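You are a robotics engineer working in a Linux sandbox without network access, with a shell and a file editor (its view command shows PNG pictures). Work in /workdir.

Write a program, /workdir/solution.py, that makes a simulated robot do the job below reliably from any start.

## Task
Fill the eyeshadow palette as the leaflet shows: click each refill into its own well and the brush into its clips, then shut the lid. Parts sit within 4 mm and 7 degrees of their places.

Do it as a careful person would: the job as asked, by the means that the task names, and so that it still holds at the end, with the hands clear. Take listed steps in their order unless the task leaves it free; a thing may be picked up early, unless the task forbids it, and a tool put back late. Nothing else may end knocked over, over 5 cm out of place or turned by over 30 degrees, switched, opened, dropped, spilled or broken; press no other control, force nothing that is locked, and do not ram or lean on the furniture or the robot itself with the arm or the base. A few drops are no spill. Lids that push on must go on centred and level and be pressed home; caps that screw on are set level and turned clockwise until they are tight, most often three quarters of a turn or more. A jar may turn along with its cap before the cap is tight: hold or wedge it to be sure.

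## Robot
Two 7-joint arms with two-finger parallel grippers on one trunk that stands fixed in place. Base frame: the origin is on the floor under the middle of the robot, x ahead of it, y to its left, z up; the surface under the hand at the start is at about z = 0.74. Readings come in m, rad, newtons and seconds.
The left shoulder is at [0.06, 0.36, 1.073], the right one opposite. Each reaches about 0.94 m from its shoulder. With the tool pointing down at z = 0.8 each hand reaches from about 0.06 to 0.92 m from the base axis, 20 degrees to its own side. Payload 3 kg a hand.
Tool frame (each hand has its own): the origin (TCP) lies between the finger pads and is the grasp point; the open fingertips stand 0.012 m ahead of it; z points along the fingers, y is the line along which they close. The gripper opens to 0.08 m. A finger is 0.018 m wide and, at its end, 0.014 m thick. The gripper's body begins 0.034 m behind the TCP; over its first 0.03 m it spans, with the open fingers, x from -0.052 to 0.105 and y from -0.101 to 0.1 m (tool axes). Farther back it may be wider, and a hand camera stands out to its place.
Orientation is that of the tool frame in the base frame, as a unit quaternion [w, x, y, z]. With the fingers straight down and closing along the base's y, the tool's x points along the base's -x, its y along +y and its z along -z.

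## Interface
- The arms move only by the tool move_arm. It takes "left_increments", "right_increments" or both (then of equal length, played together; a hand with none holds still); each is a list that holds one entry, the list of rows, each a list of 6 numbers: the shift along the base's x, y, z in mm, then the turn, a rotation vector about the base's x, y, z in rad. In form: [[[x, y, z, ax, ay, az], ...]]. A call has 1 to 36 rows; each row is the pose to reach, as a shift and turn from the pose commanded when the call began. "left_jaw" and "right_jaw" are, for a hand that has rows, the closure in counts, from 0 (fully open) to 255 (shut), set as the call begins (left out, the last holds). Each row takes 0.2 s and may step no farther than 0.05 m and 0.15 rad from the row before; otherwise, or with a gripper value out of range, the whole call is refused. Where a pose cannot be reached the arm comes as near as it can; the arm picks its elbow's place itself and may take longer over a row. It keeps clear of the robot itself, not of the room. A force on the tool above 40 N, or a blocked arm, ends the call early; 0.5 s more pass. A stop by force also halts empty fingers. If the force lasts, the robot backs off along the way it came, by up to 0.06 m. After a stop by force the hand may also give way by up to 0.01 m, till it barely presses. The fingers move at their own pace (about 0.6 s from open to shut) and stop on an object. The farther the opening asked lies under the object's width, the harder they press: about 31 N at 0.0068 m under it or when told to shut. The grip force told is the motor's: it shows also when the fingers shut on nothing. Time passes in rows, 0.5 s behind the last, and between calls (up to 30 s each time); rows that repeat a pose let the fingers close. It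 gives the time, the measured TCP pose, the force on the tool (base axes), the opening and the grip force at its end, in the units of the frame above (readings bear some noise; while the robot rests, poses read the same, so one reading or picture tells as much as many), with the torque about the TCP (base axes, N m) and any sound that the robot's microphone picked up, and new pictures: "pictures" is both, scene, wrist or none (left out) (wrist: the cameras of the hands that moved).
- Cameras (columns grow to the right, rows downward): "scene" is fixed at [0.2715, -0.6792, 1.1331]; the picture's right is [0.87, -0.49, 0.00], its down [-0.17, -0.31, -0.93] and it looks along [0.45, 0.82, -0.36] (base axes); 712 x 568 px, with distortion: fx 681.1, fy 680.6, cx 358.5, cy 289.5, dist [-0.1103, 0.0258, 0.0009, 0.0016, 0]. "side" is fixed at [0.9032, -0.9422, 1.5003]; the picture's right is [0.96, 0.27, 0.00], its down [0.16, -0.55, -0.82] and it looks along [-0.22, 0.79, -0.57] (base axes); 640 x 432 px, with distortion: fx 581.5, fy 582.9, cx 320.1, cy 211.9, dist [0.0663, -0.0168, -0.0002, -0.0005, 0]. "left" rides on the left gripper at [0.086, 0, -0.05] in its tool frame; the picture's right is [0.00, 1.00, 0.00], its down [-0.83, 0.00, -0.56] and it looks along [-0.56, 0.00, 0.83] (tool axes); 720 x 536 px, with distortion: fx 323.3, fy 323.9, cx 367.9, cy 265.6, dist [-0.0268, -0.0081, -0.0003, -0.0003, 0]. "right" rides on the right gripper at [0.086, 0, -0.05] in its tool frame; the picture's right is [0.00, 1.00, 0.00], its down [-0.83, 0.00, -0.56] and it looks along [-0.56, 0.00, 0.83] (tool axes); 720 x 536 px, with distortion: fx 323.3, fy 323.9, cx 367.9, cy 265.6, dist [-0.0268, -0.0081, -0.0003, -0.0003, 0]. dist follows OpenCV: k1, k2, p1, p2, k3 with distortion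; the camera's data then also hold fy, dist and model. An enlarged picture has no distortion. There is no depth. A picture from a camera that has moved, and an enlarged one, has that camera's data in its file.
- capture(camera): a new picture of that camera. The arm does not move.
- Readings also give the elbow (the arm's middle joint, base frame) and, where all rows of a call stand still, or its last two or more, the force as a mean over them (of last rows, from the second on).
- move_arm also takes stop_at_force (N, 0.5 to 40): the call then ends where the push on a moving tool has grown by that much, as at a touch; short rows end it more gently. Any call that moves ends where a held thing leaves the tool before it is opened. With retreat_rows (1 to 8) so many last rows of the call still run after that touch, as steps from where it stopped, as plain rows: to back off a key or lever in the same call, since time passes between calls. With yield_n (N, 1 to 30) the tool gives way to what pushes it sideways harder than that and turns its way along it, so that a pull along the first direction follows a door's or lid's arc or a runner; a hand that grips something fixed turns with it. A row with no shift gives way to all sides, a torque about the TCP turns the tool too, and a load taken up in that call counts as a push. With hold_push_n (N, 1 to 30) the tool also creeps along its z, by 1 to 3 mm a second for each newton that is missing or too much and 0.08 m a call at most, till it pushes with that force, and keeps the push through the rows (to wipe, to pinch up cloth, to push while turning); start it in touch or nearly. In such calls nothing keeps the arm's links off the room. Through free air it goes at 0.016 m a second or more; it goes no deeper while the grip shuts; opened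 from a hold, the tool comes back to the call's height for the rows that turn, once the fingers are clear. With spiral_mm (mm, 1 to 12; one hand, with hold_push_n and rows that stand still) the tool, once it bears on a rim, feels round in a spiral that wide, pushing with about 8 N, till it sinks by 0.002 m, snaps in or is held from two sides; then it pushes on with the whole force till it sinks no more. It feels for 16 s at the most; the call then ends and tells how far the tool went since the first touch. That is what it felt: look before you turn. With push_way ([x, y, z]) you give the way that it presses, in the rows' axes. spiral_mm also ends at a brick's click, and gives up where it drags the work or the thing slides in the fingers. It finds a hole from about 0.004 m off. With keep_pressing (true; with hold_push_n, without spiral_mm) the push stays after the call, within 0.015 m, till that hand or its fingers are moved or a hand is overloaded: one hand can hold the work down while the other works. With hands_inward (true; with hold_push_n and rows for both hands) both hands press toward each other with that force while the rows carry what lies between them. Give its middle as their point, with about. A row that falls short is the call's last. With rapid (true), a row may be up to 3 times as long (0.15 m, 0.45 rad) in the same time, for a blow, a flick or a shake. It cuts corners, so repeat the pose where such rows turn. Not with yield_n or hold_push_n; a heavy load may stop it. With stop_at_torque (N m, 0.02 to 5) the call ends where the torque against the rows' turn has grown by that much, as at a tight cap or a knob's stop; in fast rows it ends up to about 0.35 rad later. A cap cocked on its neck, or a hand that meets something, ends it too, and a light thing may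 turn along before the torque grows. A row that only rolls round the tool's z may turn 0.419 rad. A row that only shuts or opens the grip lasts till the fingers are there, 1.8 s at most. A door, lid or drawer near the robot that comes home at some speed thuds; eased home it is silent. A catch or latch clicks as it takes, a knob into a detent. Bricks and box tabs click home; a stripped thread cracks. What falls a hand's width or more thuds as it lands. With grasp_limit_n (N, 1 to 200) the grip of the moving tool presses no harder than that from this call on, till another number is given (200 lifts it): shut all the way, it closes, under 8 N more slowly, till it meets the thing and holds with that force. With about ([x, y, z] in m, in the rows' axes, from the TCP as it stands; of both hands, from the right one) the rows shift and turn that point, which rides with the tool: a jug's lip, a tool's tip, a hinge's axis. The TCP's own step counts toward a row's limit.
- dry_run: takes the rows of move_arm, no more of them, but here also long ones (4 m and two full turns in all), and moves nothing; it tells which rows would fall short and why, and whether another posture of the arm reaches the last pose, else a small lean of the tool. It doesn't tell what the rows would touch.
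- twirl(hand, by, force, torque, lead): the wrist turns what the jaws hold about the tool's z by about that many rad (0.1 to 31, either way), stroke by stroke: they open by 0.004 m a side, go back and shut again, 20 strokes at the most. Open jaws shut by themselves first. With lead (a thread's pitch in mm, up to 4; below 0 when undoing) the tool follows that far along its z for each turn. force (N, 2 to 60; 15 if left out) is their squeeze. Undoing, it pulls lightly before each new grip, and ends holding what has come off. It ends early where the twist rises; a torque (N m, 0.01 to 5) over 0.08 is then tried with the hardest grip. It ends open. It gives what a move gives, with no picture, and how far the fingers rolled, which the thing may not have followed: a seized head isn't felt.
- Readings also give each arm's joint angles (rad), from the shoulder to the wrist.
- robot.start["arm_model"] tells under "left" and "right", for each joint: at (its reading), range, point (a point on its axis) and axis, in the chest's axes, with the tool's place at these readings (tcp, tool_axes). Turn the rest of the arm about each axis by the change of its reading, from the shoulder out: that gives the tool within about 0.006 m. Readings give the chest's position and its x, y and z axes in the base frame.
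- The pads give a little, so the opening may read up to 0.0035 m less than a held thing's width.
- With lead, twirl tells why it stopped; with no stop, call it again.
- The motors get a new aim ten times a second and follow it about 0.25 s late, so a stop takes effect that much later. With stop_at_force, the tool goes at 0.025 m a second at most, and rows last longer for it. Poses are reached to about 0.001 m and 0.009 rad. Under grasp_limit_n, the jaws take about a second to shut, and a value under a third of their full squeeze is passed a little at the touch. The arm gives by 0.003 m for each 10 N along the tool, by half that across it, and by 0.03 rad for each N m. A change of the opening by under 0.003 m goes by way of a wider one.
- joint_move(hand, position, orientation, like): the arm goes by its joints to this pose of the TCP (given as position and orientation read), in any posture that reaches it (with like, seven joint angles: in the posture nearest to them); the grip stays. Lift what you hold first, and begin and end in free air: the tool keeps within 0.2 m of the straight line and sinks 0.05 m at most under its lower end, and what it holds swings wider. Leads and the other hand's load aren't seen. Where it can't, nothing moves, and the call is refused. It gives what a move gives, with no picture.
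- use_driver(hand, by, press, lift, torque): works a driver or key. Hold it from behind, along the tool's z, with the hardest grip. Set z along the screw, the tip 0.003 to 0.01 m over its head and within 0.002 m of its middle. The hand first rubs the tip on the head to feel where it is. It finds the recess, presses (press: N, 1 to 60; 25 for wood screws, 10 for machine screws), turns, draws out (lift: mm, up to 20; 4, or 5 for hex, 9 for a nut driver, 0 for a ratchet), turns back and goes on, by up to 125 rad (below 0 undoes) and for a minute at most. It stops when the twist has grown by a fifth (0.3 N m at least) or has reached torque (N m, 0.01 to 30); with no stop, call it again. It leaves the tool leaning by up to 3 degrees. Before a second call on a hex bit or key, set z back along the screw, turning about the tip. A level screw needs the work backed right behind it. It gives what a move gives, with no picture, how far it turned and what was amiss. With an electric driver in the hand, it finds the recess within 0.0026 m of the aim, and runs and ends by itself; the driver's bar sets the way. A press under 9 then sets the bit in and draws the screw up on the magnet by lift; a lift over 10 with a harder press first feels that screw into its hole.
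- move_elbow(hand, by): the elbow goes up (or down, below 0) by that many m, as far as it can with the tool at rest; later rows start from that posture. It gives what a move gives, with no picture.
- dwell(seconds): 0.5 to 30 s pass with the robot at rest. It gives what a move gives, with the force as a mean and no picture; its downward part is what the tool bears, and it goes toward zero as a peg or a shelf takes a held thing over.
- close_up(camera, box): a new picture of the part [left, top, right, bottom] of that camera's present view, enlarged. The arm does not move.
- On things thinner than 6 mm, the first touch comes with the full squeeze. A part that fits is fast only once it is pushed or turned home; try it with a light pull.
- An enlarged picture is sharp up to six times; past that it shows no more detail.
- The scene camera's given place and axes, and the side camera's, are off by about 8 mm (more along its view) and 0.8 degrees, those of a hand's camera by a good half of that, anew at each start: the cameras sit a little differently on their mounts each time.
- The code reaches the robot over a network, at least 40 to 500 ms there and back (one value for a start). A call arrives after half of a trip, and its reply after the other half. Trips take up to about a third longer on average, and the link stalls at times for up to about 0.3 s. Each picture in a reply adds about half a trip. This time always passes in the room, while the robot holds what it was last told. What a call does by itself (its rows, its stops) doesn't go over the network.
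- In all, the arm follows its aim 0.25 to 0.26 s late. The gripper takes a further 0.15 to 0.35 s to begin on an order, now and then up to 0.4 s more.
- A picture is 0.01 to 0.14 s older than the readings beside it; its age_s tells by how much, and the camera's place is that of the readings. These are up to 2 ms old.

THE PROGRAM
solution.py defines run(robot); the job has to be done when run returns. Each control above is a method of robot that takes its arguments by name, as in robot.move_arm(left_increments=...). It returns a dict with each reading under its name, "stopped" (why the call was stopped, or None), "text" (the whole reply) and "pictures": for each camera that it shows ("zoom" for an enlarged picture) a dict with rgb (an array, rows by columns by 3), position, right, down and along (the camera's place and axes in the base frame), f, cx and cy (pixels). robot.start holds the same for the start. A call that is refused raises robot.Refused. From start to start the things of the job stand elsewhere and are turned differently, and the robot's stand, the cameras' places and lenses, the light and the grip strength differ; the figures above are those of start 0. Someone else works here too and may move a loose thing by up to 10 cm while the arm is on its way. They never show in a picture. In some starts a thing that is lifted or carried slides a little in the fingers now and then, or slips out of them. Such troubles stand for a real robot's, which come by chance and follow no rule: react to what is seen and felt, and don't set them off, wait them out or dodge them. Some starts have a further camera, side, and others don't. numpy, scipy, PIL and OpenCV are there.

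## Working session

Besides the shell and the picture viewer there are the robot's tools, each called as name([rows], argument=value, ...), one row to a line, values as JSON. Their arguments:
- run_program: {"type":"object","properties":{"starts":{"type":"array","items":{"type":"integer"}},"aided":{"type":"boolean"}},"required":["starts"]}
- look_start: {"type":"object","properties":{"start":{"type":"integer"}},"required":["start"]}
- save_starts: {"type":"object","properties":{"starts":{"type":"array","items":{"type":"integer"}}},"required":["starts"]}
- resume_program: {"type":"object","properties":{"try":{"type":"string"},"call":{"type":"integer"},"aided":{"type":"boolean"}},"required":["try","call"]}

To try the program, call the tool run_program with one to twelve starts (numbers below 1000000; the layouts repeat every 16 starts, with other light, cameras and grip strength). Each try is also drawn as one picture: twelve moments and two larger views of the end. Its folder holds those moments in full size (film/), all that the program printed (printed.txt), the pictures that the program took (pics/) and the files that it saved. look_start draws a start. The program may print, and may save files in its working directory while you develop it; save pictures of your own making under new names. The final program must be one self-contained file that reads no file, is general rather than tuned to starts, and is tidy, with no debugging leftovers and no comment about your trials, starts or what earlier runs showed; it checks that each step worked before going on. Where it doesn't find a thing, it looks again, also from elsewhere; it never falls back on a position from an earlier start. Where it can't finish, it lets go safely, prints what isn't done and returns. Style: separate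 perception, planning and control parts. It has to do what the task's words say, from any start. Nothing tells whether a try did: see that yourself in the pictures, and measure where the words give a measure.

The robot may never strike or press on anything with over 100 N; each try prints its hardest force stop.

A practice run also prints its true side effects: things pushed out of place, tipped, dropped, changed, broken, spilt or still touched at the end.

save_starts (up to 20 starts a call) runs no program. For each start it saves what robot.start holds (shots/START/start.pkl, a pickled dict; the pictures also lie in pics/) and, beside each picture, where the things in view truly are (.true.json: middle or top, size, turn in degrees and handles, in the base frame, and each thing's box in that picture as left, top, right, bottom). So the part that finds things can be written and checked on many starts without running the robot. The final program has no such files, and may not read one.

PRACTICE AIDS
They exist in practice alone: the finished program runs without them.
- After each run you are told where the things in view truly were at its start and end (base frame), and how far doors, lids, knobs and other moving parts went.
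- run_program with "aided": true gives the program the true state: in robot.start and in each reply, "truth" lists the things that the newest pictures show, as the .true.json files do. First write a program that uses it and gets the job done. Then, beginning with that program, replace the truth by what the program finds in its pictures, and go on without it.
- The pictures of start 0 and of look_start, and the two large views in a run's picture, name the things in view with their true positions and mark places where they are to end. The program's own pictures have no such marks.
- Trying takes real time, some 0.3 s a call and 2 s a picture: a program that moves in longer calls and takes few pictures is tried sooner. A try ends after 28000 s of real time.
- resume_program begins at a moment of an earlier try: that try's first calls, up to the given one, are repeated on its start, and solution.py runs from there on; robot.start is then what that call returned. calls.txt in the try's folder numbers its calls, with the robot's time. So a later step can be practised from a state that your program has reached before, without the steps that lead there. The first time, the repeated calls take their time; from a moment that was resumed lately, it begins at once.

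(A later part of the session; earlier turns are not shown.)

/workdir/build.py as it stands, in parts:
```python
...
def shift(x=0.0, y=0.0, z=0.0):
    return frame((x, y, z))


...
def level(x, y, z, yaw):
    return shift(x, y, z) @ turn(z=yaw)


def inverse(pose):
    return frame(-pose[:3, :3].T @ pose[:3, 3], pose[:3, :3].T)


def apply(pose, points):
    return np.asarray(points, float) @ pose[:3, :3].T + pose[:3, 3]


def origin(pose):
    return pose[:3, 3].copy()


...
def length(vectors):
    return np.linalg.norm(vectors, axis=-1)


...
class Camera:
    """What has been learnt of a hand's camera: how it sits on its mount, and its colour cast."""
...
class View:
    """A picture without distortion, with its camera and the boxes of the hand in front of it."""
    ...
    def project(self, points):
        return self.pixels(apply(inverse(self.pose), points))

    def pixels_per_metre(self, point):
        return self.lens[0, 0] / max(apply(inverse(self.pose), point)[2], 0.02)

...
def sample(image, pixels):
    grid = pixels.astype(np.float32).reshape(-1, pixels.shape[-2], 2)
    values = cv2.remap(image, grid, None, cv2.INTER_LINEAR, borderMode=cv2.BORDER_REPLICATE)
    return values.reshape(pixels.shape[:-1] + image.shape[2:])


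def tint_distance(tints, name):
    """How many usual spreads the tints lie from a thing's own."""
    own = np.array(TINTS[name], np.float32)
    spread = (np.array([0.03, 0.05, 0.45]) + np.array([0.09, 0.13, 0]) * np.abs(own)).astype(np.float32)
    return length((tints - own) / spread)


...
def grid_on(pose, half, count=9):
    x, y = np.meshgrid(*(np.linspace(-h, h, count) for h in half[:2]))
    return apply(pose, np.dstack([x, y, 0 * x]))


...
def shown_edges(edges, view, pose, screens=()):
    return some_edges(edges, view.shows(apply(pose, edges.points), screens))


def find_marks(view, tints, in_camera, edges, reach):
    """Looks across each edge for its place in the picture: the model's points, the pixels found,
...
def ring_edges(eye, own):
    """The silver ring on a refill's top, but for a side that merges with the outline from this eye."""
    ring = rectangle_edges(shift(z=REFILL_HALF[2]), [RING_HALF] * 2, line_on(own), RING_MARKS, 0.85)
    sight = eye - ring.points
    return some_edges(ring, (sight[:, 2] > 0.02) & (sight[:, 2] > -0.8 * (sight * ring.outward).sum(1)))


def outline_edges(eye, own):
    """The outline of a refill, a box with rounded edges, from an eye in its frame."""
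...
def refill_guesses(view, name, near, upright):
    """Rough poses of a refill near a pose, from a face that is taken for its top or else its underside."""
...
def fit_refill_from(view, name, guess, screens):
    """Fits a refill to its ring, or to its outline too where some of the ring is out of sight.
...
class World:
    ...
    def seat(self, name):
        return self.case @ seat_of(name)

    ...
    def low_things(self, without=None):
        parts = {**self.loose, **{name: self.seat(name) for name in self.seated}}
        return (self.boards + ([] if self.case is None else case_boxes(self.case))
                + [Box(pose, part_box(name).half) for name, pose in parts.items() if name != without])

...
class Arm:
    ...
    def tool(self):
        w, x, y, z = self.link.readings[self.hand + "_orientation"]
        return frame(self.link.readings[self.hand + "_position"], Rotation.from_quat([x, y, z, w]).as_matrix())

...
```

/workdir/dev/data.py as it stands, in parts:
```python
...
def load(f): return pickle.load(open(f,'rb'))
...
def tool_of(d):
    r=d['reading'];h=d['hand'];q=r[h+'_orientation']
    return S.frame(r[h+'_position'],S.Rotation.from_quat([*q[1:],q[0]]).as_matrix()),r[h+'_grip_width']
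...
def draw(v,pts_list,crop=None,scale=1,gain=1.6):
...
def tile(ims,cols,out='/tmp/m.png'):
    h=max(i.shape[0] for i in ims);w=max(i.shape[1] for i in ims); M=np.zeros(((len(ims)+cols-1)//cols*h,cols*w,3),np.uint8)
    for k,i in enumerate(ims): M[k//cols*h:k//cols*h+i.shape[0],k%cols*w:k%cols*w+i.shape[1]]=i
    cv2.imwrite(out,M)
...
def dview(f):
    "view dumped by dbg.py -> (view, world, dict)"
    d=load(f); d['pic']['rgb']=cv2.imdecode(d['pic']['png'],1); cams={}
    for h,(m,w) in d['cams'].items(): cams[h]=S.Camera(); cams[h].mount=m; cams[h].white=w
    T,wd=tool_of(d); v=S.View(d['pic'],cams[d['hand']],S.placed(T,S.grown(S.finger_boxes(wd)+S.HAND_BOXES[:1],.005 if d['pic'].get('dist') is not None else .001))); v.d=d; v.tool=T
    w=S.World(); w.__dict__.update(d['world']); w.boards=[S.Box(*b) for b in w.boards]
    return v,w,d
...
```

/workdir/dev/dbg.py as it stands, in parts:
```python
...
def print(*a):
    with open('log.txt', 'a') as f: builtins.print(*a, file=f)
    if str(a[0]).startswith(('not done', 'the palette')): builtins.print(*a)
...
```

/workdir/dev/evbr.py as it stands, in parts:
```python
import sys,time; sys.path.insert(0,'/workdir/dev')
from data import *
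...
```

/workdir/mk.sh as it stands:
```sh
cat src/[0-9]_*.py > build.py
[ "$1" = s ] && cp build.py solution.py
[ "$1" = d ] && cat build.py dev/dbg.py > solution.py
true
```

```bash
cd /workdir; cat dev/data.py; ls runs/017_start31/v2[4-6]*.pkl; ls runs/017_start19/v3[6-8]*.pkl; sed -n 240,262p runs/017_start31/calls.txt | cut -c1-250; ls runs/017_start31 | grep -v pkl
```

```text
import pickle,glob,numpy as np,sys,os
sys.path.insert(0,'/workdir')
np.set_printoptions(precision=3,suppress=True,linewidth=170)
DIRS={int(d.split('start')[1]):d for d in glob.glob('/workdir/runs/00[89]_start*')}
def load(f): return pickle.load(open(f,'rb'))
def files(s,pat): return sorted(glob.glob(f'{DIRS[s]}/v*{pat}*.pkl'))
def truth(s): return load(DIRS[s]+'/truth.pkl')
import build as S, cv2
def tool_of(d):
    r=d['reading'];h=d['hand'];q=r[h+'_orientation']
    return S.frame(r[h+'_position'],S.Rotation.from_quat([*q[1:],q[0]]).as_matrix()),r[h+'_grip_width']
def view(f,cams):
    d=load(f) if isinstance(f,str) else f; T,w=tool_of(d)
    v=S.View(d['pic'],cams[d['hand']],S.placed(T,S.grown(S.finger_boxes(w)+S.HAND_BOXES[:1],.004))); v.d=d; return v
def tcase(t): c=t['palette case']; return S.level(*c['centre'][:2],.754,np.radians(c['yaw']+90))
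def diff(A,B): return np.r_[(A[:3,3]-B[:3,3])*1000,np.degrees(S.wrapped(S.yaw_of(A)-S.yaw_of(B)))]
def cams_for(s):
    f=f'/tmp/cams{s}.pkl'
    cams={h:S.Camera() for h in('left','right')}
    if os.path.exists(f):
        m,case=load(f)
        for h in cams: cams[h].mount,cams[h].white=m[h]
        return cams,case
    vs=[view(g,cams) for g in files(s,'cal')]; case={}
    for h in cams:
        case[h],ag=S.calibrate([v for v in vs if v.d['hand']==h],tcase(truth(s)))
        if ag<.95: print('calib',s,h,ag)
    pickle.dump(({h:(c.mount,c.white) for h,c in cams.items()},case),open(f,'wb')); return cams,case
def draw(v,pts_list,crop=None,scale=1,gain=1.6):
    im=np.clip(v.d['pic']['rgb'][...,::-1]*gain,0,255).astype(np.uint8)
    if v.d['pic'].get('dist') is not None: im=cv2.undistort(im,v.lens,np.array(v.d['pic']['dist']))
    o=np.zeros(2)
    if crop is not None:
        c=v.project(crop[0]); r=int(crop[1]*v.pixels_per_metre(crop[0])); o=np.round(c)-r
        im=cv2.getRectSubPix(im,(2*r+1,2*r+1),tuple(np.round(c))); scale=crop[2]/(2*r+1)
    im=cv2.resize(im,None,fx=scale,fy=scale,interpolation=cv2.INTER_CUBIC)
    for pts,col in pts_list:
        for q in ((v.project(pts) if pts.shape[-1]==3 else pts)-o+.5)*scale-.5: cv2.circle(im,tuple(int(a*16) for a in q),20,col,-1,cv2.LINE_AA,4)
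    return im
def tile(ims,cols,out='/tmp/m.png'):
    h=max(i.shape[0] for i in ims);w=max(i.shape[1] for i in ims); M=np.zeros(((len(ims)+cols-1)//cols*h,cols*w,3),np.uint8)
    for k,i in enumerate(ims): M[k//cols*h:k//cols*h+i.shape[0],k%cols*w:k%cols*w+i.shape[1]]=i
    cv2.imwrite(out,M)
NAMES={n:('eyeshadow brush' if n=='brush' else n) for n in S.PARTS}
def world_for(s):
    "world from perception of the recorded views (brush from truth)"
    f=f'/tmp/world{s}.pkl'; w=S.World(); t=truth(s)
    L,B=load(f'/tmp/static{s}.pkl'); w.leaflet=L; w.boards=[S.Box(*b) for b in B]; w.case=tcase(t)
    if os.path.exists(f): w.loose=load(f); return w
    cams,case=cams_for(s)
    for n in S.WELLS:
        v=view(files(s,'zoom_'+n)[0],cams); c=np.array(v.d['truth'][n]['centre']); p=S.fit_refill(v,n,S.shift(*c)); p[:3,3]=c; w.loose[n]=p
    b=t['eyeshadow brush']; lo,hi=b['foot_top_z']; w.loose['brush']=S.level(*b['centre'],np.radians(b['yaw']))@S.shift(z=.0005 if hi<.753 else 0)
    if s in(28,29):
        for sl in(-4.5,4.5,-5.5,5.5):
            p=w.loose['brush']@S.turn(y=np.radians(sl)); ends=S.apply(p,[[-.056,0,0],[.056,0,0]]); top=ends[ends[:,2].argmax()]
            if min(S.length(S.origin(x.pose)-top) for x in w.boards)<min(S.length(S.origin(x.pose)-S.origin(p)) for x in w.boards): w.loose['brush']=p; break
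    pickle.dump(w.loose,open(f,'wb')); return w
def topdown(w,centre,half=.2,px=390,extra=(),label=''):
    im=np.full((px,px,3),255,np.uint8); k=px/2/half
    P=lambda p:np.c_[px/2-(p[:,1]-centre[1])*k,px/2-(p[:,0]-centre[0])*k].astype(np.int32)
    col={'purple':(160,50,110),'pink':(160,110,240),'cream':(150,200,200),'teal':(140,140,0),'brown':(30,50,100),'orange':(0,120,240),'brush':(0,0,0)}
    def bx(b,c,th=1): cv2.drawContours(im,[cv2.convexHull(P(S.apply(b.pose,S.CORNERS*b.half)))],0,c,th)
    for b in w.things(): bx(b,(90,90,90))
    for n,p in w.loose.items(): bx(S.Box(p,S.part_box(n).half),col[n],-1)
    for b in extra: bx(b,(0,0,255))
    cv2.putText(im,label,(3,14),0,.45,(0,0,200),1); return im
def dview(f):
    "view dumped by dbg.py -> (view, world, dict)"
    d=load(f); d['pic']['rgb']=cv2.imdecode(d['pic']['png'],1); cams={}
    for h,(m,w) in d['cams'].items(): cams[h]=S.Camera(); cams[h].mount=m; cams[h].white=w
    T,wd=tool_of(d); v=S.View(d['pic'],cams[d['hand']],S.placed(T,S.grown(S.finger_boxes(wd)+S.HAND_BOXES[:1],.005 if d['pic'].get('dist') is not None else .001))); v.d=d; v.tool=T
    w=S.World(); w.__dict__.update(d['world']); w.boards=[S.Box(*b) for b in w.boards]
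    return v,w,d
def show(run,ns,cols=3,scale=.7,gain=1.4):
    ims=[]
    for n in ns:
        v,w,d=dview(f'/workdir/runs/{run}/v{n:03d}.pkl'); im=draw(v,[],None,scale,gain); cv2.putText(im,str(n),(3,16),0,.55,(0,255,255),1); ims.append(im)
    tile(ims,cols)
if __name__=='__main__': show(sys.argv[1],list(map(int,sys.argv[2:])),3 if len(sys.argv)<9 else 4,.7 if len(sys.argv)<9 else .55)
runs/017_start31/v245.pkl
runs/017_start31/v248.pkl
runs/017_start31/v250.pkl
runs/017_start31/v253.pkl
runs/017_start31/v260.pkl
runs/017_start31/v262.pkl
runs/017_start31/v265.pkl
runs/017_start31/v267.pkl
runs/017_start19/v362.pkl
runs/017_start19/v365.pkl
runs/017_start19/v367.pkl
runs/017_start19/v369.pkl
runs/017_start19/v372.pkl
runs/017_start19/v382.pkl
runs/017_start19/v384.pkl
runs/017_start19/v388.pkl
240 519.2 s move_arm
241 521.9 s move_arm
242 523.4 s move_arm
243 526.0 s move_arm
244 531.0 s move_arm
245 531.2 s close_up
246 533.0 s move_arm
247 535.1 s move_arm
248 535.3 s close_up
249 536.7 s move_arm
250 536.8 s close_up
251 538.4 s move_arm
252 541.1 s move_arm
253 541.3 s close_up
254 543.1 s move_arm
255 544.7 s move_arm
256 546.3 s move_arm
257 549.4 s move_arm
258 552.1 s move_arm
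259 553.8 s move_arm
260 554.0 s close_up
261 559.4 s move_arm
262 559.5 s close_up
calls.txt
film
film.png
log.txt
pics
printed.txt
solution.py
```

```bash
cd /workdir; sh mk.sh; cat > /tmp/a.py <<'E'
import sys; sys.path.insert(0,'/workdir/dev')
from data import *
ims=[]
for r,n in [('017_start31',250),('017_start31',253),('017_start31',260),('017_start31',262),('017_start19',369),('017_start19',372),('017_start19',382),('017_start19',384)]:
    v,w,d=dview(f'/workdir/runs/{r}/v{n:03d}.pkl'); im=draw(v,[],None,.55,1.4); cv2.putText(im,f'{r} {n}',(3,16),0,.55,(0,255,255),1); ims.append(im)
    print(r,n,d['truth']['brush'], S.origin(w.seat('brush')), d['truth']['palette case']['centre'])
tile(ims,4)
E
python3 /tmp/a.py
```

```text
017_start31 250 {'name': 'eyeshadow brush', 'centre': [0.716, 0.041, 0.767], 'size': [0.116, 0.011, 0.011], 'yaw': -162.0, 'tilt': 3, 'foot_top_z': [0.762, 0.773]} [0.718 0.042 0.761] [0.706, 0.085, 0.751]
017_start31 253 {'name': 'eyeshadow brush', 'centre': [0.716, 0.041, 0.761], 'size': [0.116, 0.011, 0.011], 'yaw': -162.0, 'tilt': 3, 'foot_top_z': [0.755, 0.767]} [0.718 0.042 0.761] [0.706, 0.085, 0.751]
017_start31 260 {'name': 'eyeshadow brush', 'centre': [0.716, 0.041, 0.761], 'size': [0.116, 0.011, 0.011], 'yaw': -162.0, 'tilt': 11, 'foot_top_z': [0.754, 0.767]} [0.718 0.042 0.761] [0.706, 0.085, 0.751]
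017_start31 262 {'name': 'eyeshadow brush', 'centre': [0.716, 0.041, 0.761], 'size': [0.116, 0.011, 0.011], 'yaw': -162.0, 'tilt': 11, 'foot_top_z': [0.754, 0.767]} [0.718 0.042 0.761] [0.706, 0.085, 0.751]
017_start19 369 {'name': 'eyeshadow brush', 'centre': [0.559, 0.156, 0.767], 'size': [0.116, 0.011, 0.011], 'yaw': -91.0, 'tilt': 134, 'foot_top_z': [0.759, 0.775]} [0.559 0.157 0.762] [0.604, 0.156, 0.751]
017_start19 372 {'name': 'eyeshadow brush', 'centre': [0.558, 0.156, 0.761], 'size': [0.116, 0.011, 0.011], 'yaw': -91.0, 'tilt': 141, 'foot_top_z': [0.753, 0.769]} [0.559 0.16  0.761] [0.604, 0.156, 0.751]
017_start19 382 {'name': 'eyeshadow brush', 'centre': [0.559, 0.157, 0.761], 'size': [0.116, 0.011, 0.011], 'yaw': -91.0, 'tilt': 141, 'foot_top_z': [0.753, 0.769]} [0.559 0.16  0.761] [0.604, 0.156, 0.751]
017_start19 384 {'name': 'eyeshadow brush', 'centre': [0.559, 0.157, 0.761], 'size': [0.116, 0.011, 0.011], 'yaw': -91.0, 'tilt': 141, 'foot_top_z': [0.753, 0.769]} [0.559 0.16  0.761] [0.604, 0.156, 0.751]
```

View /tmp/m.png

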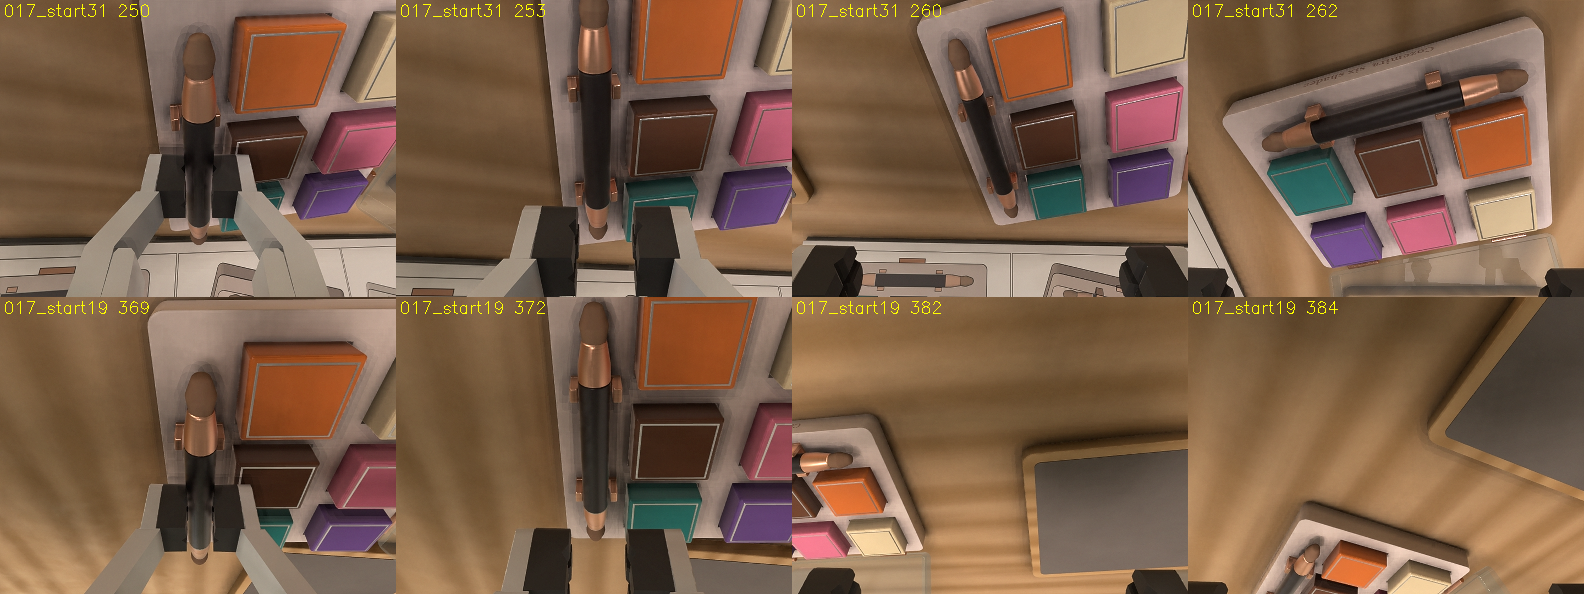

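```bash
cd /workdir; for s in 18 20 29 30; do echo == $s; grep -B4 -A2 setback runs/017_start$s/log.txt | cut -c1-170; done; cat dev/evref.py; cat dev/evbr.py
```

```text
== 18
done: putting in the orange
 pick 222 brush left grip[0. 0. 9.] p-0.0 [ 0.55 -0.12  0.75 -0.    0.   -2.18] 0.64
  held w 0.0099 [ 552.2 -120.5  745.5] tilt 0.4 yaw 55
  aim 231 grip[-0.7 -0.   9. ] p-0.4 miss [ 1.28 -0.17 20.81] [ 0.   0.1 -0.2] drop 6.0
setback: the case is no longer where it was
 lay 235 7
 examine 244 brush 1 [476.8 -32.8 745.6] tilt 0.4 yaw -30 [0.477, -0.033, 0.745]
 pick 260 brush left grip[0. 0. 9.] p-0.0 [ 0.48 -0.03  0.75  0.01  0.   -0.52] 0.62
  held w 0.0098 [477.  -32.7 745.6] tilt 0.4 yaw -30
  aim 268 grip[-1.6 -0.3  8.8] p0.6 miss [ 1.11  0.65 19.88] [ 0.2 -0.5 -0.1] drop 6.5
setback: the case is no longer where it was
 lay 272 7
 examine 281 brush 1 [477.8 -30.9 746.1] tilt 0.4 yaw -30 [0.478, -0.031, 0.746]
== 20
   call 138 move_arm stopped in row 9 (right hand): F; the commanded  ['heard: snap']
  press True 0.7755 [1.0, 0.1, -0.5]
done: putting in the teal
 pick 139 brown left grip[ 0.   0.  14.8] p-0.0 [ 0.65  0.19  0.77 -0.   -0.   -0.53] 0.39
setback: the brown is no longer where it was
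 examine 158 brown 1 [647.6 194.4 756.8] tilt 0.2 yaw -31 [0.648, 0.193, 0.756]
 pick 158 brown left grip[ 0.   0.  14.8] p-0.0 [ 0.65  0.19  0.77 -0.    0.   -2.1 ] 0.39
setback: the brown is no longer where it was
 examine 178 brown 1 [647.8 193.8 756.4] tilt 0.3 yaw 60 [0.648, 0.193, 0.756]
 pick 178 brown left grip[ 0.   0.  14.8] p-0.0 [ 0.65  0.19  0.77 -0.   -0.   -0.53] 0.99
--
   call 197 move_arm stopped in row 9 (left hand): F; the commanded p ['heard: snap']
  press True 0.7756 [-0.8, 0.3, -0.1]
done: putting in the brown
 pick 198 orange left grip[ 0.   0.  14.8] p-0.0 [ 0.52  0.31  0.76  0.    0.   -1.1 ] 0.4
setback: the orange is no longer where it was
 examine 215 orange 1 [515.8 309.3 747.4] tilt 0.4 yaw -63 [0.516, 0.309, 0.747]
 pick 215 orange left grip[ 0.   0.  14.8] p-0.0 [ 0.52  0.31  0.76 -0.    0.01  0.46] 0.4
setback: the orange is no longer where it was
 examine 231 orange 1 [515.5 309.3 747.5] tilt 0.3 yaw -63 [0.516, 0.309, 0.747]
 pick 231 orange left grip[ 0.   0.  14.8] p-0.0 [0.52 0.31 0.76 0.   0.01 0.46] 1.0
== 29
  press True 0.7756 [0.4, 0.1, 1.9]
done: putting in the pink
 pick 112 cream left grip[ 2.4  0.  17.3] p-24.0 [ 0.86  0.1   0.76  0.06 -0.42  0.15] 1.48
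  held w 0.0308 [868.   96.5 747.5] tilt 0.3 yaw 8
setback: the cream is not seen between the fingers
 lay 120 7
 examine 129 cream 1 [570.6  28.7 747.8] tilt 0.0 yaw -90 [0.571, 0.029, 0.747]
--
  dragged [-38.04  12.36   0.     0.     0.     0.  ] [  819.1     53.1    769.    -173.57  -698.8  -3400.91] [1.1, 0.9, 1.9] t: 435.5 left_position: [0.8191, 0.0531, 0.7
  shoved to 178 [819.7  48.1 747.7] tilt 1.1 yaw -38
 examine 181 brown 1 [818.8  46.4 747. ] tilt 0.2 yaw -38 [0.819, 0.047, 0.747]
 pick 181 brown left grip[ 1.3  0.  16.7] p-16.0 [ 0.82  0.05  0.76 -0.18 -0.22 -0.67] 0.98
setback: the brown is no longer where it was
 examine 199 brown 1 None [0.819, 0.047, 0.747]
setback: the brown was not found
 examine 215 brown 1 [818.4  48.2 745.4] tilt 0.2 yaw 142 [0.819, 0.047, 0.747]
 pick 215 brown left grip[-1.3  0.  16.7] p16.0 [ 0.82  0.05  0.76 -0.18 -0.22 -3.81] 1.3
--
done: putting in the brown
 pick 235 orange left grip[ 0.   0.  14.8] p-0.0 [ 0.83  0.32  0.76 -0.   -0.    0.65] 0.47
  held w 0.0308 [827.1 323.6 746.9] tilt 0.4 yaw -53
  aim 244 grip[ 0.3 -0.1 14.2] p-0.1 miss [-1.78 -0.69 19.47] [-0.5  0.3 -0.6] drop 6.3
setback: the case is no longer where it was
 lay 248 7
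 examine 257 orange 1 [606.8  39.1 746.2] tilt 0.2 yaw -29 [0.606, 0.039, 0.747]
--
  press True 0.7757 [-0.2, 0.4, 0.9]
done: putting in the orange
 pick 288 brush right grip[-10.4   0.   15.6] p-24.0 [ 0.87 -0.22  0.76  0.28 -0.2   0.96] 1.62
  held w 0.0095 [ 877.  -205.9  746.7] tilt 3.9 yaw 55
setback: the brush is not seen between the fingers
 lay 300 7
 examine 309 brush 1 [509.7  31.7 743.7] tilt 0.2 yaw -0 [0.51, 0.031, 0.745]
== 30
done: putting in the brown
 pick 179 orange left grip[ 0.   0.  14.8] p-0.0 [ 0.75  0.16  0.76  0.    0.04 -0.13] 0.41
  held w 0.0306 [750.9 155.8 747. ] tilt 0.3 yaw -9
   call 186 move_arm stopped in row 12 (left hand): the held thing left the tool; the commanded pose is now the measured  []
setback: the left arm was stopped: stopped in row 12 (left hand): the held thing left the tool; the commanded pose is now the measured one
 examine 188 orange 1 [630.6  98.4 761.2] tilt 0.3 yaw -24 [0.63, 0.099, 0.761]
 pick 188 orange left grip[ 0.   0.  14.8] p-0.0 [ 0.63  0.1   0.78  0.   -0.01 -0.42] 0.38
"evaluate fit_refill on the old dataset and on dumps of aided runs"
import sys,time; sys.path.insert(0,'/workdir/dev')
from data import *
def items(runs):
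    if 'old' in runs:
        for s in sorted(DIRS):
            cams,case=cams_for(s); w=world_for(s)
            for n in S.WELLS:
                v=view(files(s,'zoom_'+n)[0],cams); yield f'{s}',n,v,w,v.d['truth'][n],None
    for run in runs:
        for f in sorted(glob.glob(f'/workdir/runs/{run}*/v*.pkl')):
            v,w,d=dview(f)
            if d['pic'].get('dist') is not None or not w.boards: continue
            for n in S.WELLS:
                t=d['truth'].get(n)
                if t is None: continue
                c=np.array(t['centre']); px=v.project(c); sz=np.array(v.raw.shape[1::-1])
                if S.length(px-sz/2)<.012*v.pixels_per_metre(c) and S.length(c-S.origin(v.pose))<.36:
                    yield f[14:-4],n,v,w,t,(v.tool@d['held'][1] if d['held'] and d['held'][0]==n else None)
if __name__=='__main__':
    rows=[];t0=time.time();ims=[]
    for tag,n,v,w,t,held in items(sys.argv[1:]):
        c=np.array(t['centre'])
        for near in ([S.level(c[0]+.005,c[1]-.004,c[2],np.radians(t['yaw']+30))]+([held] if held is not None else [S.level(*c,np.radians(t['yaw']))] if len(tag)>2 else [])):
            p=S.fit_refill(v,n,near,w.low_things(n))
            if p is None: print(tag,n,'none')
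            else:
                e=(S.origin(p)-c)*1000; tilt=np.degrees(S.angle_between(p[:3,2],S.UP)); rows.append([*e,tilt-t['tilt']])
                if abs(e).max()<2.3 and abs(tilt-t['tilt'])<2.5: continue
                print(tag,n,np.round(rows[-1],1),t['tilt'])
            if len(ims)<8:
                pts=[(f,col) for r,col in((.09,(0,0,255)),(.05,(255,0,0)),(.16,(0,255,255))) for f in S.faces_near(v,n,c,r)]
                if p is not None: pts.append((S.apply(p,S.ring_edges(np.array([0,0,1.]),None).points),(0,255,0)))
                im=draw(v,pts,(c,.03,370),gain=1.3); cv2.putText(im,tag,(3,16),0,.5,(0,255,255),1); ims.append(im)
    rows=np.array(rows); print(len(rows),np.median(rows,0),rows.std(0),round(time.time()-t0))
    if ims: tile(ims,4)
import sys,time; sys.path.insert(0,'/workdir/dev')
from data import *
def items(runs):
    for run in runs:
        for f in sorted(glob.glob(f'/workdir/runs/{run}*/v*.pkl')):
            d=load(f); t=d['truth'].get('brush')
            if t is None or d['pic'].get('dist') is not None or not d['world']['boards']: continue
            v,w,d=dview(f); c=np.array(t['centre'])
            if S.length(v.project(c)-np.array(v.raw.shape[1::-1])/2)<.02*v.pixels_per_metre(c) and S.length(c-S.origin(v.pose))<.36 and v.lens[0,0]/S.length(c-S.origin(v.pose))<6000:
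                held=d['held'] and d['held'][0]=='brush'
                yield f[14:-4],v,w,t,held,S.level(*c,np.radians(t['yaw']))
if __name__=='__main__':
  rng=np.random.default_rng(0); rows=[]
  for tag,v,w,t,held,T in items(sys.argv[1:]):
    out=[]
    for x,y,yaw in((0,0,0),(4,1,2),(-9,-2,-3),(14,0 if held else 8,0 if held else 8)):
        p=S.fit_brush([v],T@S.level(x/1e3,y/1e3,0,np.radians(yaw)))
        if p is None: out.append('None'); continue
        m=S.inverse(T)@p; e=np.r_[m[:3,3]*1000,np.degrees(S.rotation_vector(m[:3,:3]))[1:]]; rows.append(e)
        out.append('ok' if abs(e).max()<2.2 else str(e.round(1)))
    if set(out)!={'ok'}: print(tag[4:],'H' if held else '-',round(S.length(S.origin(T)-S.origin(v.pose)),2),*out)
  print(len(rows),np.median(rows,0),np.std(rows,0))
```

```bash
cd /workdir; for s in 20 29 19; do ls runs/017_start$s/v*.pkl | sed 's/.*v//;s/.pkl//' | tr '\n' ' '; echo; done; time python3 dev/evref.py 017
```

```text
003 005 008 010 013 015 017 019 021 023 025 029 031 033 035 037 040 043 045 047 049 053 055 057 060 062 068 071 074 082 090 093 096 102 108 111 114 121 129 132 135 143 145 147 150 152 155 158 160 164 166 169 171 174 176 178 182 188 191 194 200 202 204 207 209 213 215 217 219 221 224 226 229 231 233 239 242 245 259 261 263 265 268 270 272 276 278 282 291 294 297 308 
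003 005 008 010 012 014 016 018 020 022 024 028 030 032 034 036 038 040 042 044 046 049 051 055 057 060 066 069 072 080 093 096 102 105 108 114 120 129 131 137 140 143 152 160 163 166 181 183 185 187 191 193 195 197 199 203 205 208 210 213 215 219 225 228 231 238 244 247 257 259 261 264 266 268 270 276 279 281 284 292 300 307 309 313 319 322 324 327 339 
003 005 008 010 013 015 017 019 021 024 026 030 032 034 036 038 040 043 045 047 049 053 055 058 060 072 074 080 083 092 095 101 104 106 108 111 118 126 129 131 133 135 137 139 143 151 157 160 162 164 167 173 179 182 185 202 204 206 208 212 214 217 219 229 231 238 241 243 246 252 254 256 262 265 267 269 272 289 302 309 315 320 325 329 343 345 356 362 365 367 369 372 382 384 388 390 393 395 398 400 402 404 406 408 410 412 414 417 419 422 424 426 429 431 433 435 437 439 442 444 447 449 451 453 455 457 459 461 463 466 468 472 474 476 478 480 482 484 486 488 491 493 496 498 500 502 504 506 508 510 512 516 518 521 523 525 529 531 533 535 
017_start18/v209 brown none
017_start18/v209 brown none
017_start19/v256 orange [-0.7  0.8  0.3  2.8] 0
017_start19/v272 orange [-0.8 -0.   0.9  3. ] 0
017_start20/v143 brown none
017_start20/v143 brown none
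017_start20/v160 brown none
017_start20/v160 brown none
017_start20/v176 brown none
017_start20/v176 brown none
017_start20/v188 brown none
017_start20/v200 orange none
017_start20/v200 orange none
017_start20/v217 orange none
017_start20/v217 orange none
017_start29/v120 cream none
017_start29/v120 cream none
017_start29/v183 brown none
017_start29/v183 brown none
017_start29/v197 brown none
017_start29/v197 brown none
017_start29/v199 brown none
017_start29/v199 brown none
017_start29/v247 orange [-46.8   4.1  -9.1  18.9] 0
017_start29/v247 orange [-46.8   4.1  -9.1  18.9] 0
017_start29/v276 orange [-47.4   7.  -31.   22. ] 1
017_start30/v096 pink [ 0.9  1.5 -0.4  3.1] 0
017_start30/v096 pink [ 0.9  1.5 -0.4  3. ] 0
017_start31/v218 brown none
017_start31/v218 brown none
017_start31/v290 brown [18.3 -7.6 -4.6 90.2] 0
017_start31/v290 brown [18.3 -7.6 -4.6 90.2] 0
017_start31/v340 brown [19.1 -7.8 -5.3 90.7] 0
017_start31/v340 brown [19.1 -7.8 -5.3 90.7] 0
017_start31/v433 brown [21.8 -9.  -8.3 92.1] 0
017_start31/v433 brown [21.8 -9.  -8.3 92.1] 0
463 [-0.031  0.124  0.152  0.211] [ 4.436  1.194  1.872 10.388] 64
real	1m4.586s
user	1m2.880s
sys	0m2.191s
```

View /tmp/m.png

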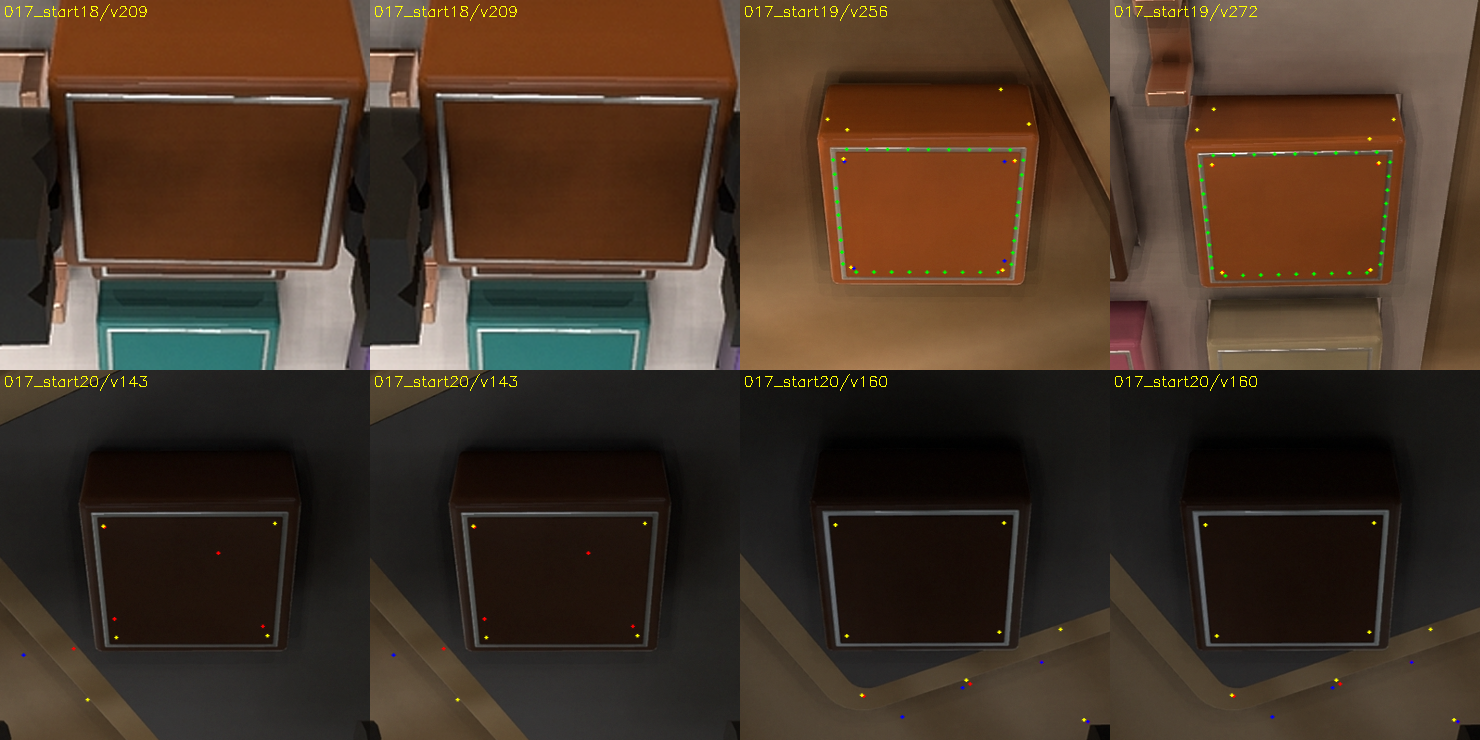

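```bash
cd /workdir; cat > /tmp/b.py <<'E'
import sys; sys.path.insert(0,'/workdir/dev')
from data import *
ims=[]
L=[('017_start20',143,'brown'),('017_start20',176,'brown'),('017_start20',200,'orange'),('017_start29',120,'cream'),('017_start29',183,'brown'),('017_start29',199,'brown'),('017_start19',83,'purple'),('017_start19',256,'orange')]
for r,n,name in L:
    v,w,d=dview(f'/workdir/runs/{r}/v{n:03d}.pkl'); t=d['truth'][name]; c=np.array(t['centre'])
    near=v.tool@d['held'][1] if d['held'] else w.loose.get(name,S.level(*c,np.radians(t['yaw'])))
    print('==',r,n,name,t['centre'],t['tilt'],S.origin(near))
    best=(-9,near)
    for g in S.refill_guesses(v,name,near,True):
        face=g@S.shift(z=.007); own=np.median(S.sample(v.tints,v.project(S.grid_on(face,(.01,.01)))),(0,1))
        m,p=S.fit_refill_from(v,name,g,w.low_things(name)); print('  own',own,round(float(S.tint_distance(own,name)),1),'merit',round(m,2),(S.origin(p)-c)*1000)
        if m>best[0]: best=m,p,own
    p=best[1]; own=best[2]; eye=S.apply(S.inverse(p),S.origin(v.pose)); pts=[]
    for e in (S.ring_edges(eye,own),S.outline_edges(eye,own)):
        e=S.shown_edges(e,v,p,w.low_things(name))
        if len(e.points):
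            _,found,_,clear=S.find_marks(v,v.tints,S.inverse(v.pose)@p,e,.0005)
            pts+=[(S.apply(p,e.points),(0,255,0)),(found[clear],(0,0,255)),(found[~clear],(255,0,0))]
    ims.append(draw(v,pts,(c,.027,400),gain=1.5))
tile(ims,4)
E
python3 /tmp/b.py
```

```text
== 017_start20 143 brown [0.648, 0.193, 0.756] 0 [0.648 0.193 0.755]
  own [ 0.402 -0.361 -1.533] 1.5 merit -0.11 [0.078 1.178 0.4  ]
  own [ 0.4   -0.378 -1.532] 1.6 merit -2.38 [ 8.895 -9.18   1.486]
  own [ 0.398 -0.369 -1.524] 1.5 merit -3.07 [ 5.122 -1.674 -5.767]
  own [ 0.151 -0.285 -0.408] 3.7 merit -3.63 [-23.95  -25.217  18.294]
  own [ 0.148 -0.285 -0.411] 3.8 merit -2.91 [-14.49  -27.034  24.037]
  own [ 0.153 -0.318 -0.588] 3.6 merit -4.0 [-20.701 -50.981 -26.723]
  own [ 0.154 -0.31  -0.606] 3.5 merit -4.0 [-27.337 -59.414 -20.237]
  own [ 0.151 -0.283 -0.404] 3.8 merit -3.76 [  5.136 -57.816  -4.92 ]
  own [ 0.15  -0.281 -0.405] 3.8 merit -3.8 [ -3.069 -55.484  -9.853]
  own [ 0.395 -0.366 -1.527] 1.4 merit -0.3 [0.242 1.127 0.237]
  own [ 0.396 -0.356 -1.525] 1.4 merit -1.98 [ 0.495  1.123 13.274]
  own [ 0.163 -0.308 -0.291] 3.7 merit -3.12 [ 35.871 -46.541   4.947]
  own [ 0.159 -0.307 -0.272] 3.8 merit -3.57 [ 25.369 -42.342  -1.497]
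  own [ 0.131 -0.297 -0.584] 3.9 merit -3.63 [-44.565  10.98   39.205]
  own [ 0.123 -0.263 -0.641] 3.9 merit -3.17 [-58.541   7.292  40.426]
== 017_start20 176 brown [0.648, 0.193, 0.756] 0 [0.648 0.193 0.756]
  own [ 0.398 -0.37  -1.538] 1.5 merit -0.3 [-0.393  1.326  0.968]
  own [ 0.145 -0.288 -0.507] 3.7 merit -3.7 [-45.826  -5.651  54.4  ]
  own [ 0.148 -0.288 -0.513] 3.7 merit -3.57 [-51.871 -15.199  57.785]
  own [ 0.161 -0.316 -0.385] 3.7 merit -2.33 [ -5.577 -31.087  43.074]
  own [ 0.162 -0.31  -0.38 ] 3.6 merit -1.9 [-12.41  -30.138  36.784]
  own [ 0.396 -0.365 -1.536] 1.4 merit -0.48 [-0.227  1.304  0.775]
  own [ 0.403 -0.356 -1.552] 1.5 merit -1.5 [ 6.269 -0.966  4.962]
  own [ 0.136 -0.253 -0.227] 4.2 merit -1.0 [ 11.917 -37.419  36.511]
  own [ 0.137 -0.25  -0.226] 4.2 merit -1.0 [  2.01  -35.027  27.635]
== 017_start20 200 orange [0.516, 0.309, 0.747] 0 [0.516 0.309 0.746]
  own [ 0.56  -0.764 -0.88 ] 0.5 merit -0.48 [-0.228  0.352  0.259]
  own [ 0.559 -0.763 -0.882] 0.4 merit -0.3 [-0.237  0.322  0.238]
  own [ 0.561 -0.767 -0.907] 0.5 merit -2.33 [ 3.025 -6.771  3.689]
  own [ 0.559 -0.763 -0.878] 0.4 merit -0.48 [-0.241  0.397  0.3  ]
  own [ 0.561 -0.762 -0.916] 0.5 merit -1.96 [ 2.856 -6.759  3.616]
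== 017_start29 120 cream [0.721, -0.077, 0.783] 1 [ 0.721 -0.076  0.783]
  own [ 0.02  -0.177 -0.473] 0.6 merit -0.79 [-0.02  -0.63   0.501]
  own [ 0.094 -0.26  -0.83 ] 2.5 merit -1.77 [ 3.632 19.962  9.055]
  own [ 0.096 -0.266 -0.826] 2.6 merit -2.51 [ 2.948 31.982  0.351]
  own [ 0.029 -0.178 -0.257] 0.4 merit -2.66 [ 1.425  8.145 20.553]
  own [ 0.056 -0.177 -0.22 ] 1.1 merit -1.62 [ 3.348 20.207 10.319]
  own [ 0.025 -0.014 -0.626] 2.6 merit -2.72 [  7.233  28.836 -19.198]
  own [ 0.022 -0.013 -0.587] 2.6 merit -2.83 [ 1.673 23.901 -4.17 ]
  own [ 0.094 -0.263 -0.831] 2.5 merit -1.87 [ 3.575 19.947  9.009]
  own [ 0.094 -0.265 -0.825] 2.6 merit -2.51 [ 2.953 31.934  0.308]
  own [ 0.06  -0.187 -0.206] 1.1 merit -2.14 [ 0.154 -4.572  5.626]
  own [ 0.059 -0.183 -0.197] 1.1 merit -3.5 [-3.743 -3.785 13.751]
  own [ 0.023 -0.012 -0.578] 2.6 merit -3.2 [  3.38   39.274 -14.443]
  own [ 0.022 -0.013 -0.579] 2.6 merit -2.37 [ 1.909 25.686 -9.91 ]
  own [ 0.029 -0.178 -0.256] 0.4 merit -2.75 [ 1.538  8.019 19.51 ]
  own [ 0.056 -0.179 -0.216] 1.0 merit -1.62 [ 3.212 19.975 10.255]
  own [ 0.02  -0.014 -0.551] 2.6 merit -3.31 [  9.313  23.621 -11.457]
  own [ 0.022 -0.015 -0.573] 2.6 merit -3.32 [  7.801  34.96  -15.123]
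  own [ 0.021 -0.033 -0.722] 2.4 merit -7.33 [  6.332  54.889 -26.876]
  own [ 0.024 -0.03  -0.714] 2.5 merit -4.84 [  3.104  49.341 -13.444]
== 017_start29 183 brown [0.819, 0.047, 0.747] 0 [0.819 0.046 0.747]
  own [ 0.384 -0.324 -1.638] 1.1 merit -0.17 [-1.415  0.858  0.933]
  own [ 0.376 -0.331 -1.645] 1.1 merit -1.45 [ 6.277 -7.275  6.887]
  own [ 0.377 -0.318 -1.628] 1.0 merit -0.38 [-1.528  0.896  1.008]
  own [ 0.14  -0.315 -0.875] 3.5 merit -8.09 [-13.884  31.565 -39.413]
  own [ 0.142 -0.311 -0.893] 3.5 merit -3.24 [-15.608  23.341 -12.532]
  own [ 0.137 -0.233 -0.644] 3.7 merit -5.11 [ 10.35  -57.918 -33.21 ]
  own [ 0.133 -0.233 -0.634] 3.8 merit -5.3 [ 16.375 -52.26  -31.48 ]
  own [ 0.125 -0.241 -0.841] 3.8 merit -3.84 [-47.791  23.015  32.551]
  own [ 0.126 -0.237 -0.856] 3.7 merit -3.44 [-58.873  22.396  27.222]
  own [ 0.152 -0.316 -1.013] 3.3 merit -3.0 [-34.496  44.16   24.882]
  own [ 0.159 -0.323 -1.041] 3.2 merit -3.41 [-26.286  50.777  32.927]
  own [ 0.378 -0.325 -1.644] 1.1 merit -0.17 [-1.493  0.921  0.967]
  own [ 0.387 -0.332 -1.669] 1.3 merit -1.98 [ 3.492 -2.973 10.469]
  own [ 0.139 -0.313 -0.875] 3.5 merit -8.09 [-15.289  32.358 -37.847]
  own [ 0.142 -0.315 -0.892] 3.5 merit -3.19 [-16.746  24.321 -11.742]
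== 017_start29 199 brown [0.819, 0.047, 0.747] 0 [0.819 0.047 0.747]
  own [ 0.326 -0.23  -0.984] 0.9 merit -0.28 [-0.653  0.509 -1.17 ]
  own [ 0.326 -0.235 -0.986] 0.9 merit -0.28 [-0.606  1.458 -1.824]
  own [ 0.322 -0.232 -0.982] 0.9 merit -1.55 [ 0.723 11.791  4.053]
  own [ 0.155 -0.318 -0.382] 3.8 merit -3.14 [  5.501 -24.083  50.113]
  own [ 0.154 -0.321 -0.382] 3.8 merit -3.31 [ -4.649 -26.278  50.211]
  own [ 0.32  -0.233 -0.984] 1.0 merit -1.41 [ 1.752 23.707 -5.32 ]
  own [ 0.322 -0.23  -0.979] 1.0 merit -0.38 [-0.609  3.701 -3.466]
  own [ 0.156 -0.319 -0.381] 3.7 merit -3.14 [  7.032 -24.048  49.586]
  own [ 0.153 -0.321 -0.381] 3.8 merit -3.31 [ -4.642 -25.967  49.546]
  own [ 0.326 -0.235 -0.986] 0.9 merit -0.28 [-0.629  0.951 -1.474]
  own [ 0.322 -0.231 -0.981] 1.0 merit -1.45 [0.346 8.89  6.176]
  own [ 0.348 -0.466 -1.405] 2.2 merit -1.87 [ 20.829  27.365 -35.281]
  own [ 0.343 -0.466 -1.41 ] 2.2 merit -1.63 [ 11.379  32.067 -27.649]
== 017_start19 83 purple [0.635, 0.111, 0.76] 0 [0.635 0.112 0.761]
  own [ 0.249  0.57  -1.477] 0.9 merit -2.03 [-0.483  0.463  0.492]
  own [ 0.243  0.535 -1.315] 0.6 merit -2.83 [-26.351  -0.107  10.221]
  own [ 0.244  0.534 -1.297] 0.6 merit -2.05 [-26.596   2.262  -2.539]
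  own [ 0.242  0.531 -1.302] 0.6 merit -2.19 [-23.999  -1.179   9.77 ]
  own [ 0.244  0.536 -1.292] 0.6 merit -2.17 [-27.402  -0.156  -2.335]
  own [ 0.247  0.541 -1.333] 0.7 merit -2.5 [-16.866   1.282   7.988]
  own [ 0.244  0.536 -1.303] 0.6 merit -2.17 [-26.688   1.867  -0.621]
== 017_start19 256 orange [0.657, 0.28, 0.747] 0 [0.657 0.281 0.748]
  own [ 0.554 -0.749 -0.883] 0.3 merit 0.81 [-0.101  0.542  0.752]
  own [ 0.554 -0.749 -0.883] 0.3 merit 1.0 [-0.659  0.77   0.317]
  own [ 0.555 -0.749 -0.884] 0.3 merit -1.77 [ 1.072  0.076 12.642]
  own [ 0.552 -0.752 -0.882] 0.3 merit 1.0 [-0.685  0.792  0.357]
  own [ 0.553 -0.751 -0.882] 0.3 merit -1.77 [ 3.811 -1.905  9.175]
  own [ 0.554 -0.749 -0.88 ] 0.3 merit 1.0 [-0.662  0.768  0.32 ]
  own [ 0.555 -0.749 -0.882] 0.3 merit -1.77 [ 0.835  0.132 12.884]
  own [ 0.63  -1.091 -1.313] 3.1 merit -4.0 [-24.232  10.176   7.884]
  own [ 0.628 -1.09  -1.322] 3.0 merit -1.98 [-12.477   7.941  10.34 ]
```

View /tmp/m.png

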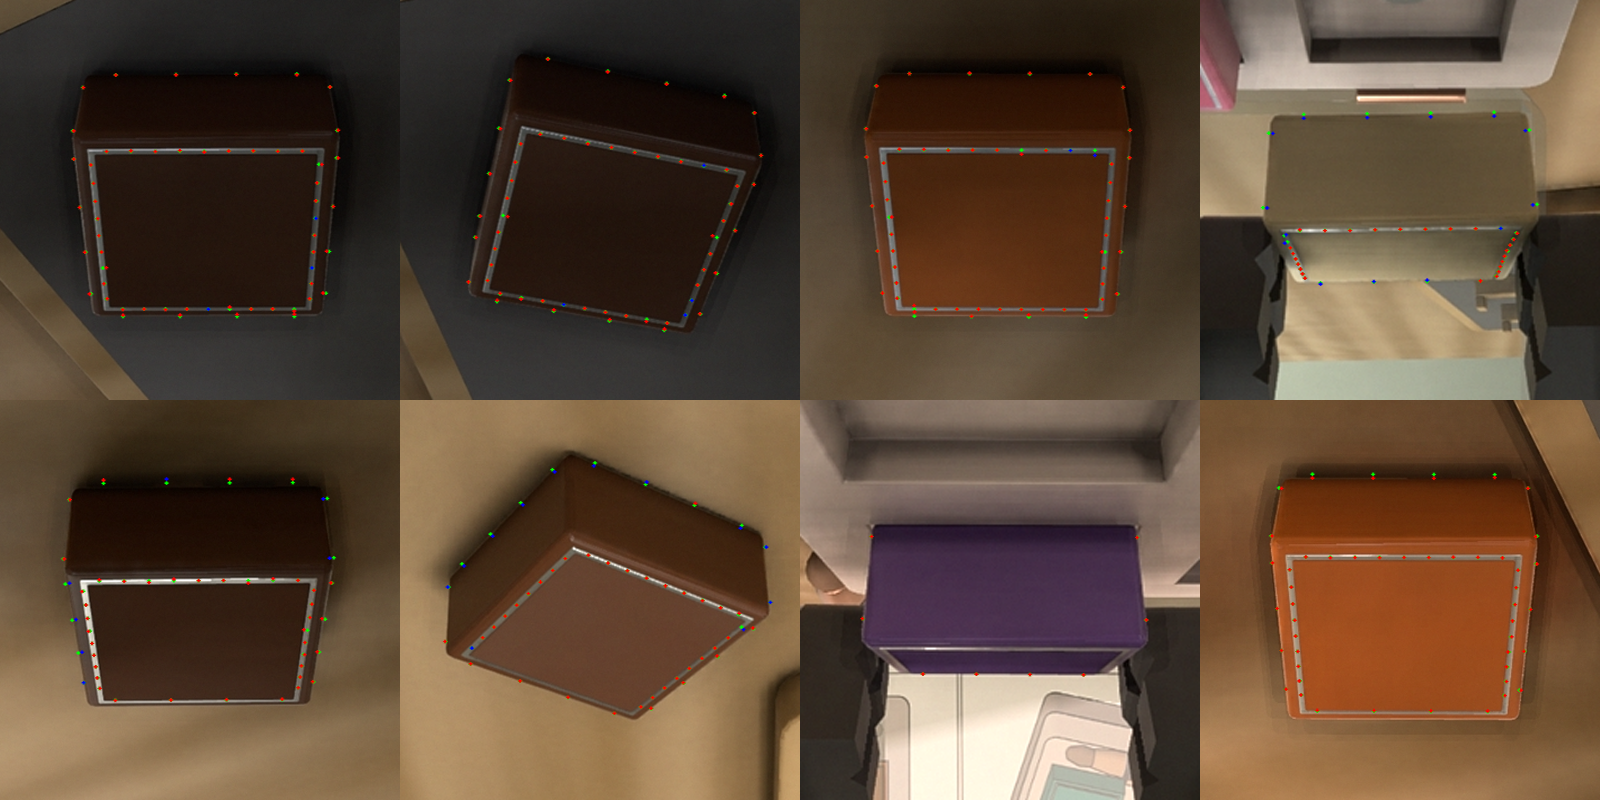

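```bash
cd /workdir; du -sh runs; df -h /workdir /tmp | tail -2; free -g | head -2; cat > dev/refset.py <<'E'
"cache of refill views: (file, name, near, truth, kind)"
import sys,time; sys.path.insert(0,'/workdir/dev')
from data import *
def collect(runs):
    out=[]
    for run in runs:
        for f in sorted(glob.glob(f'/workdir/runs/{run}*/v*.pkl')):
            d=load(f)
            if d['pic'].get('dist') is not None or not d['world']['boards'] or not d['truth']: continue
            d['pic']['rgb']=np.zeros((536,720,3),np.uint8)[:8,:8]; sz=np.array([720,536])
            cam=S.Camera(); cam.mount=d['cams'][d['hand']][0]; v=S.View(d['pic'],cam,[]); T,_=tool_of(d)
            for n in S.WELLS:
                t=d['truth'].get(n)
                if t is None or n in d['world']['seated']: continue
                held=d['held'] and d['held'][0]==n
                if d['held'] and not held: continue
                c=np.array(t['centre']); near=T@d['held'][1] if held else d['world']['loose'].get(n)
                p=c if near is None else S.origin(near)
                if S.length(v.project(p)-sz/2)<.012*v.pixels_per_metre(p) and S.length(p-S.origin(v.pose))<.36 and v.pixels_per_metre(p)>3500:
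                    kind='held' if held else 'new' if near is None else 'known'
                    if near is None: near=S.level(c[0]+.005,c[1]-.004,c[2],np.radians(t['yaw']+30))
                    out.append((f,n,near,t,kind))
    return out
if __name__=='__main__':
    s=collect(sys.argv[1:]); pickle.dump(s,open('/tmp/refset.pkl','wb')); print(len(s),{k:sum(x[4]==k for x in s) for k in('held','new','known')})
E
python3 dev/refset.py 012 013 014 015 017
```

```text
2.1G	runs
/dev/vda        252G  3.7G   78G   5% /
/dev/vda        252G  3.7G   78G   5% /
               total        used        free      shared  buff/cache   available
Mem:               3           0           3           0           0           3
564 {'held': 245, 'new': 126, 'known': 193}
```

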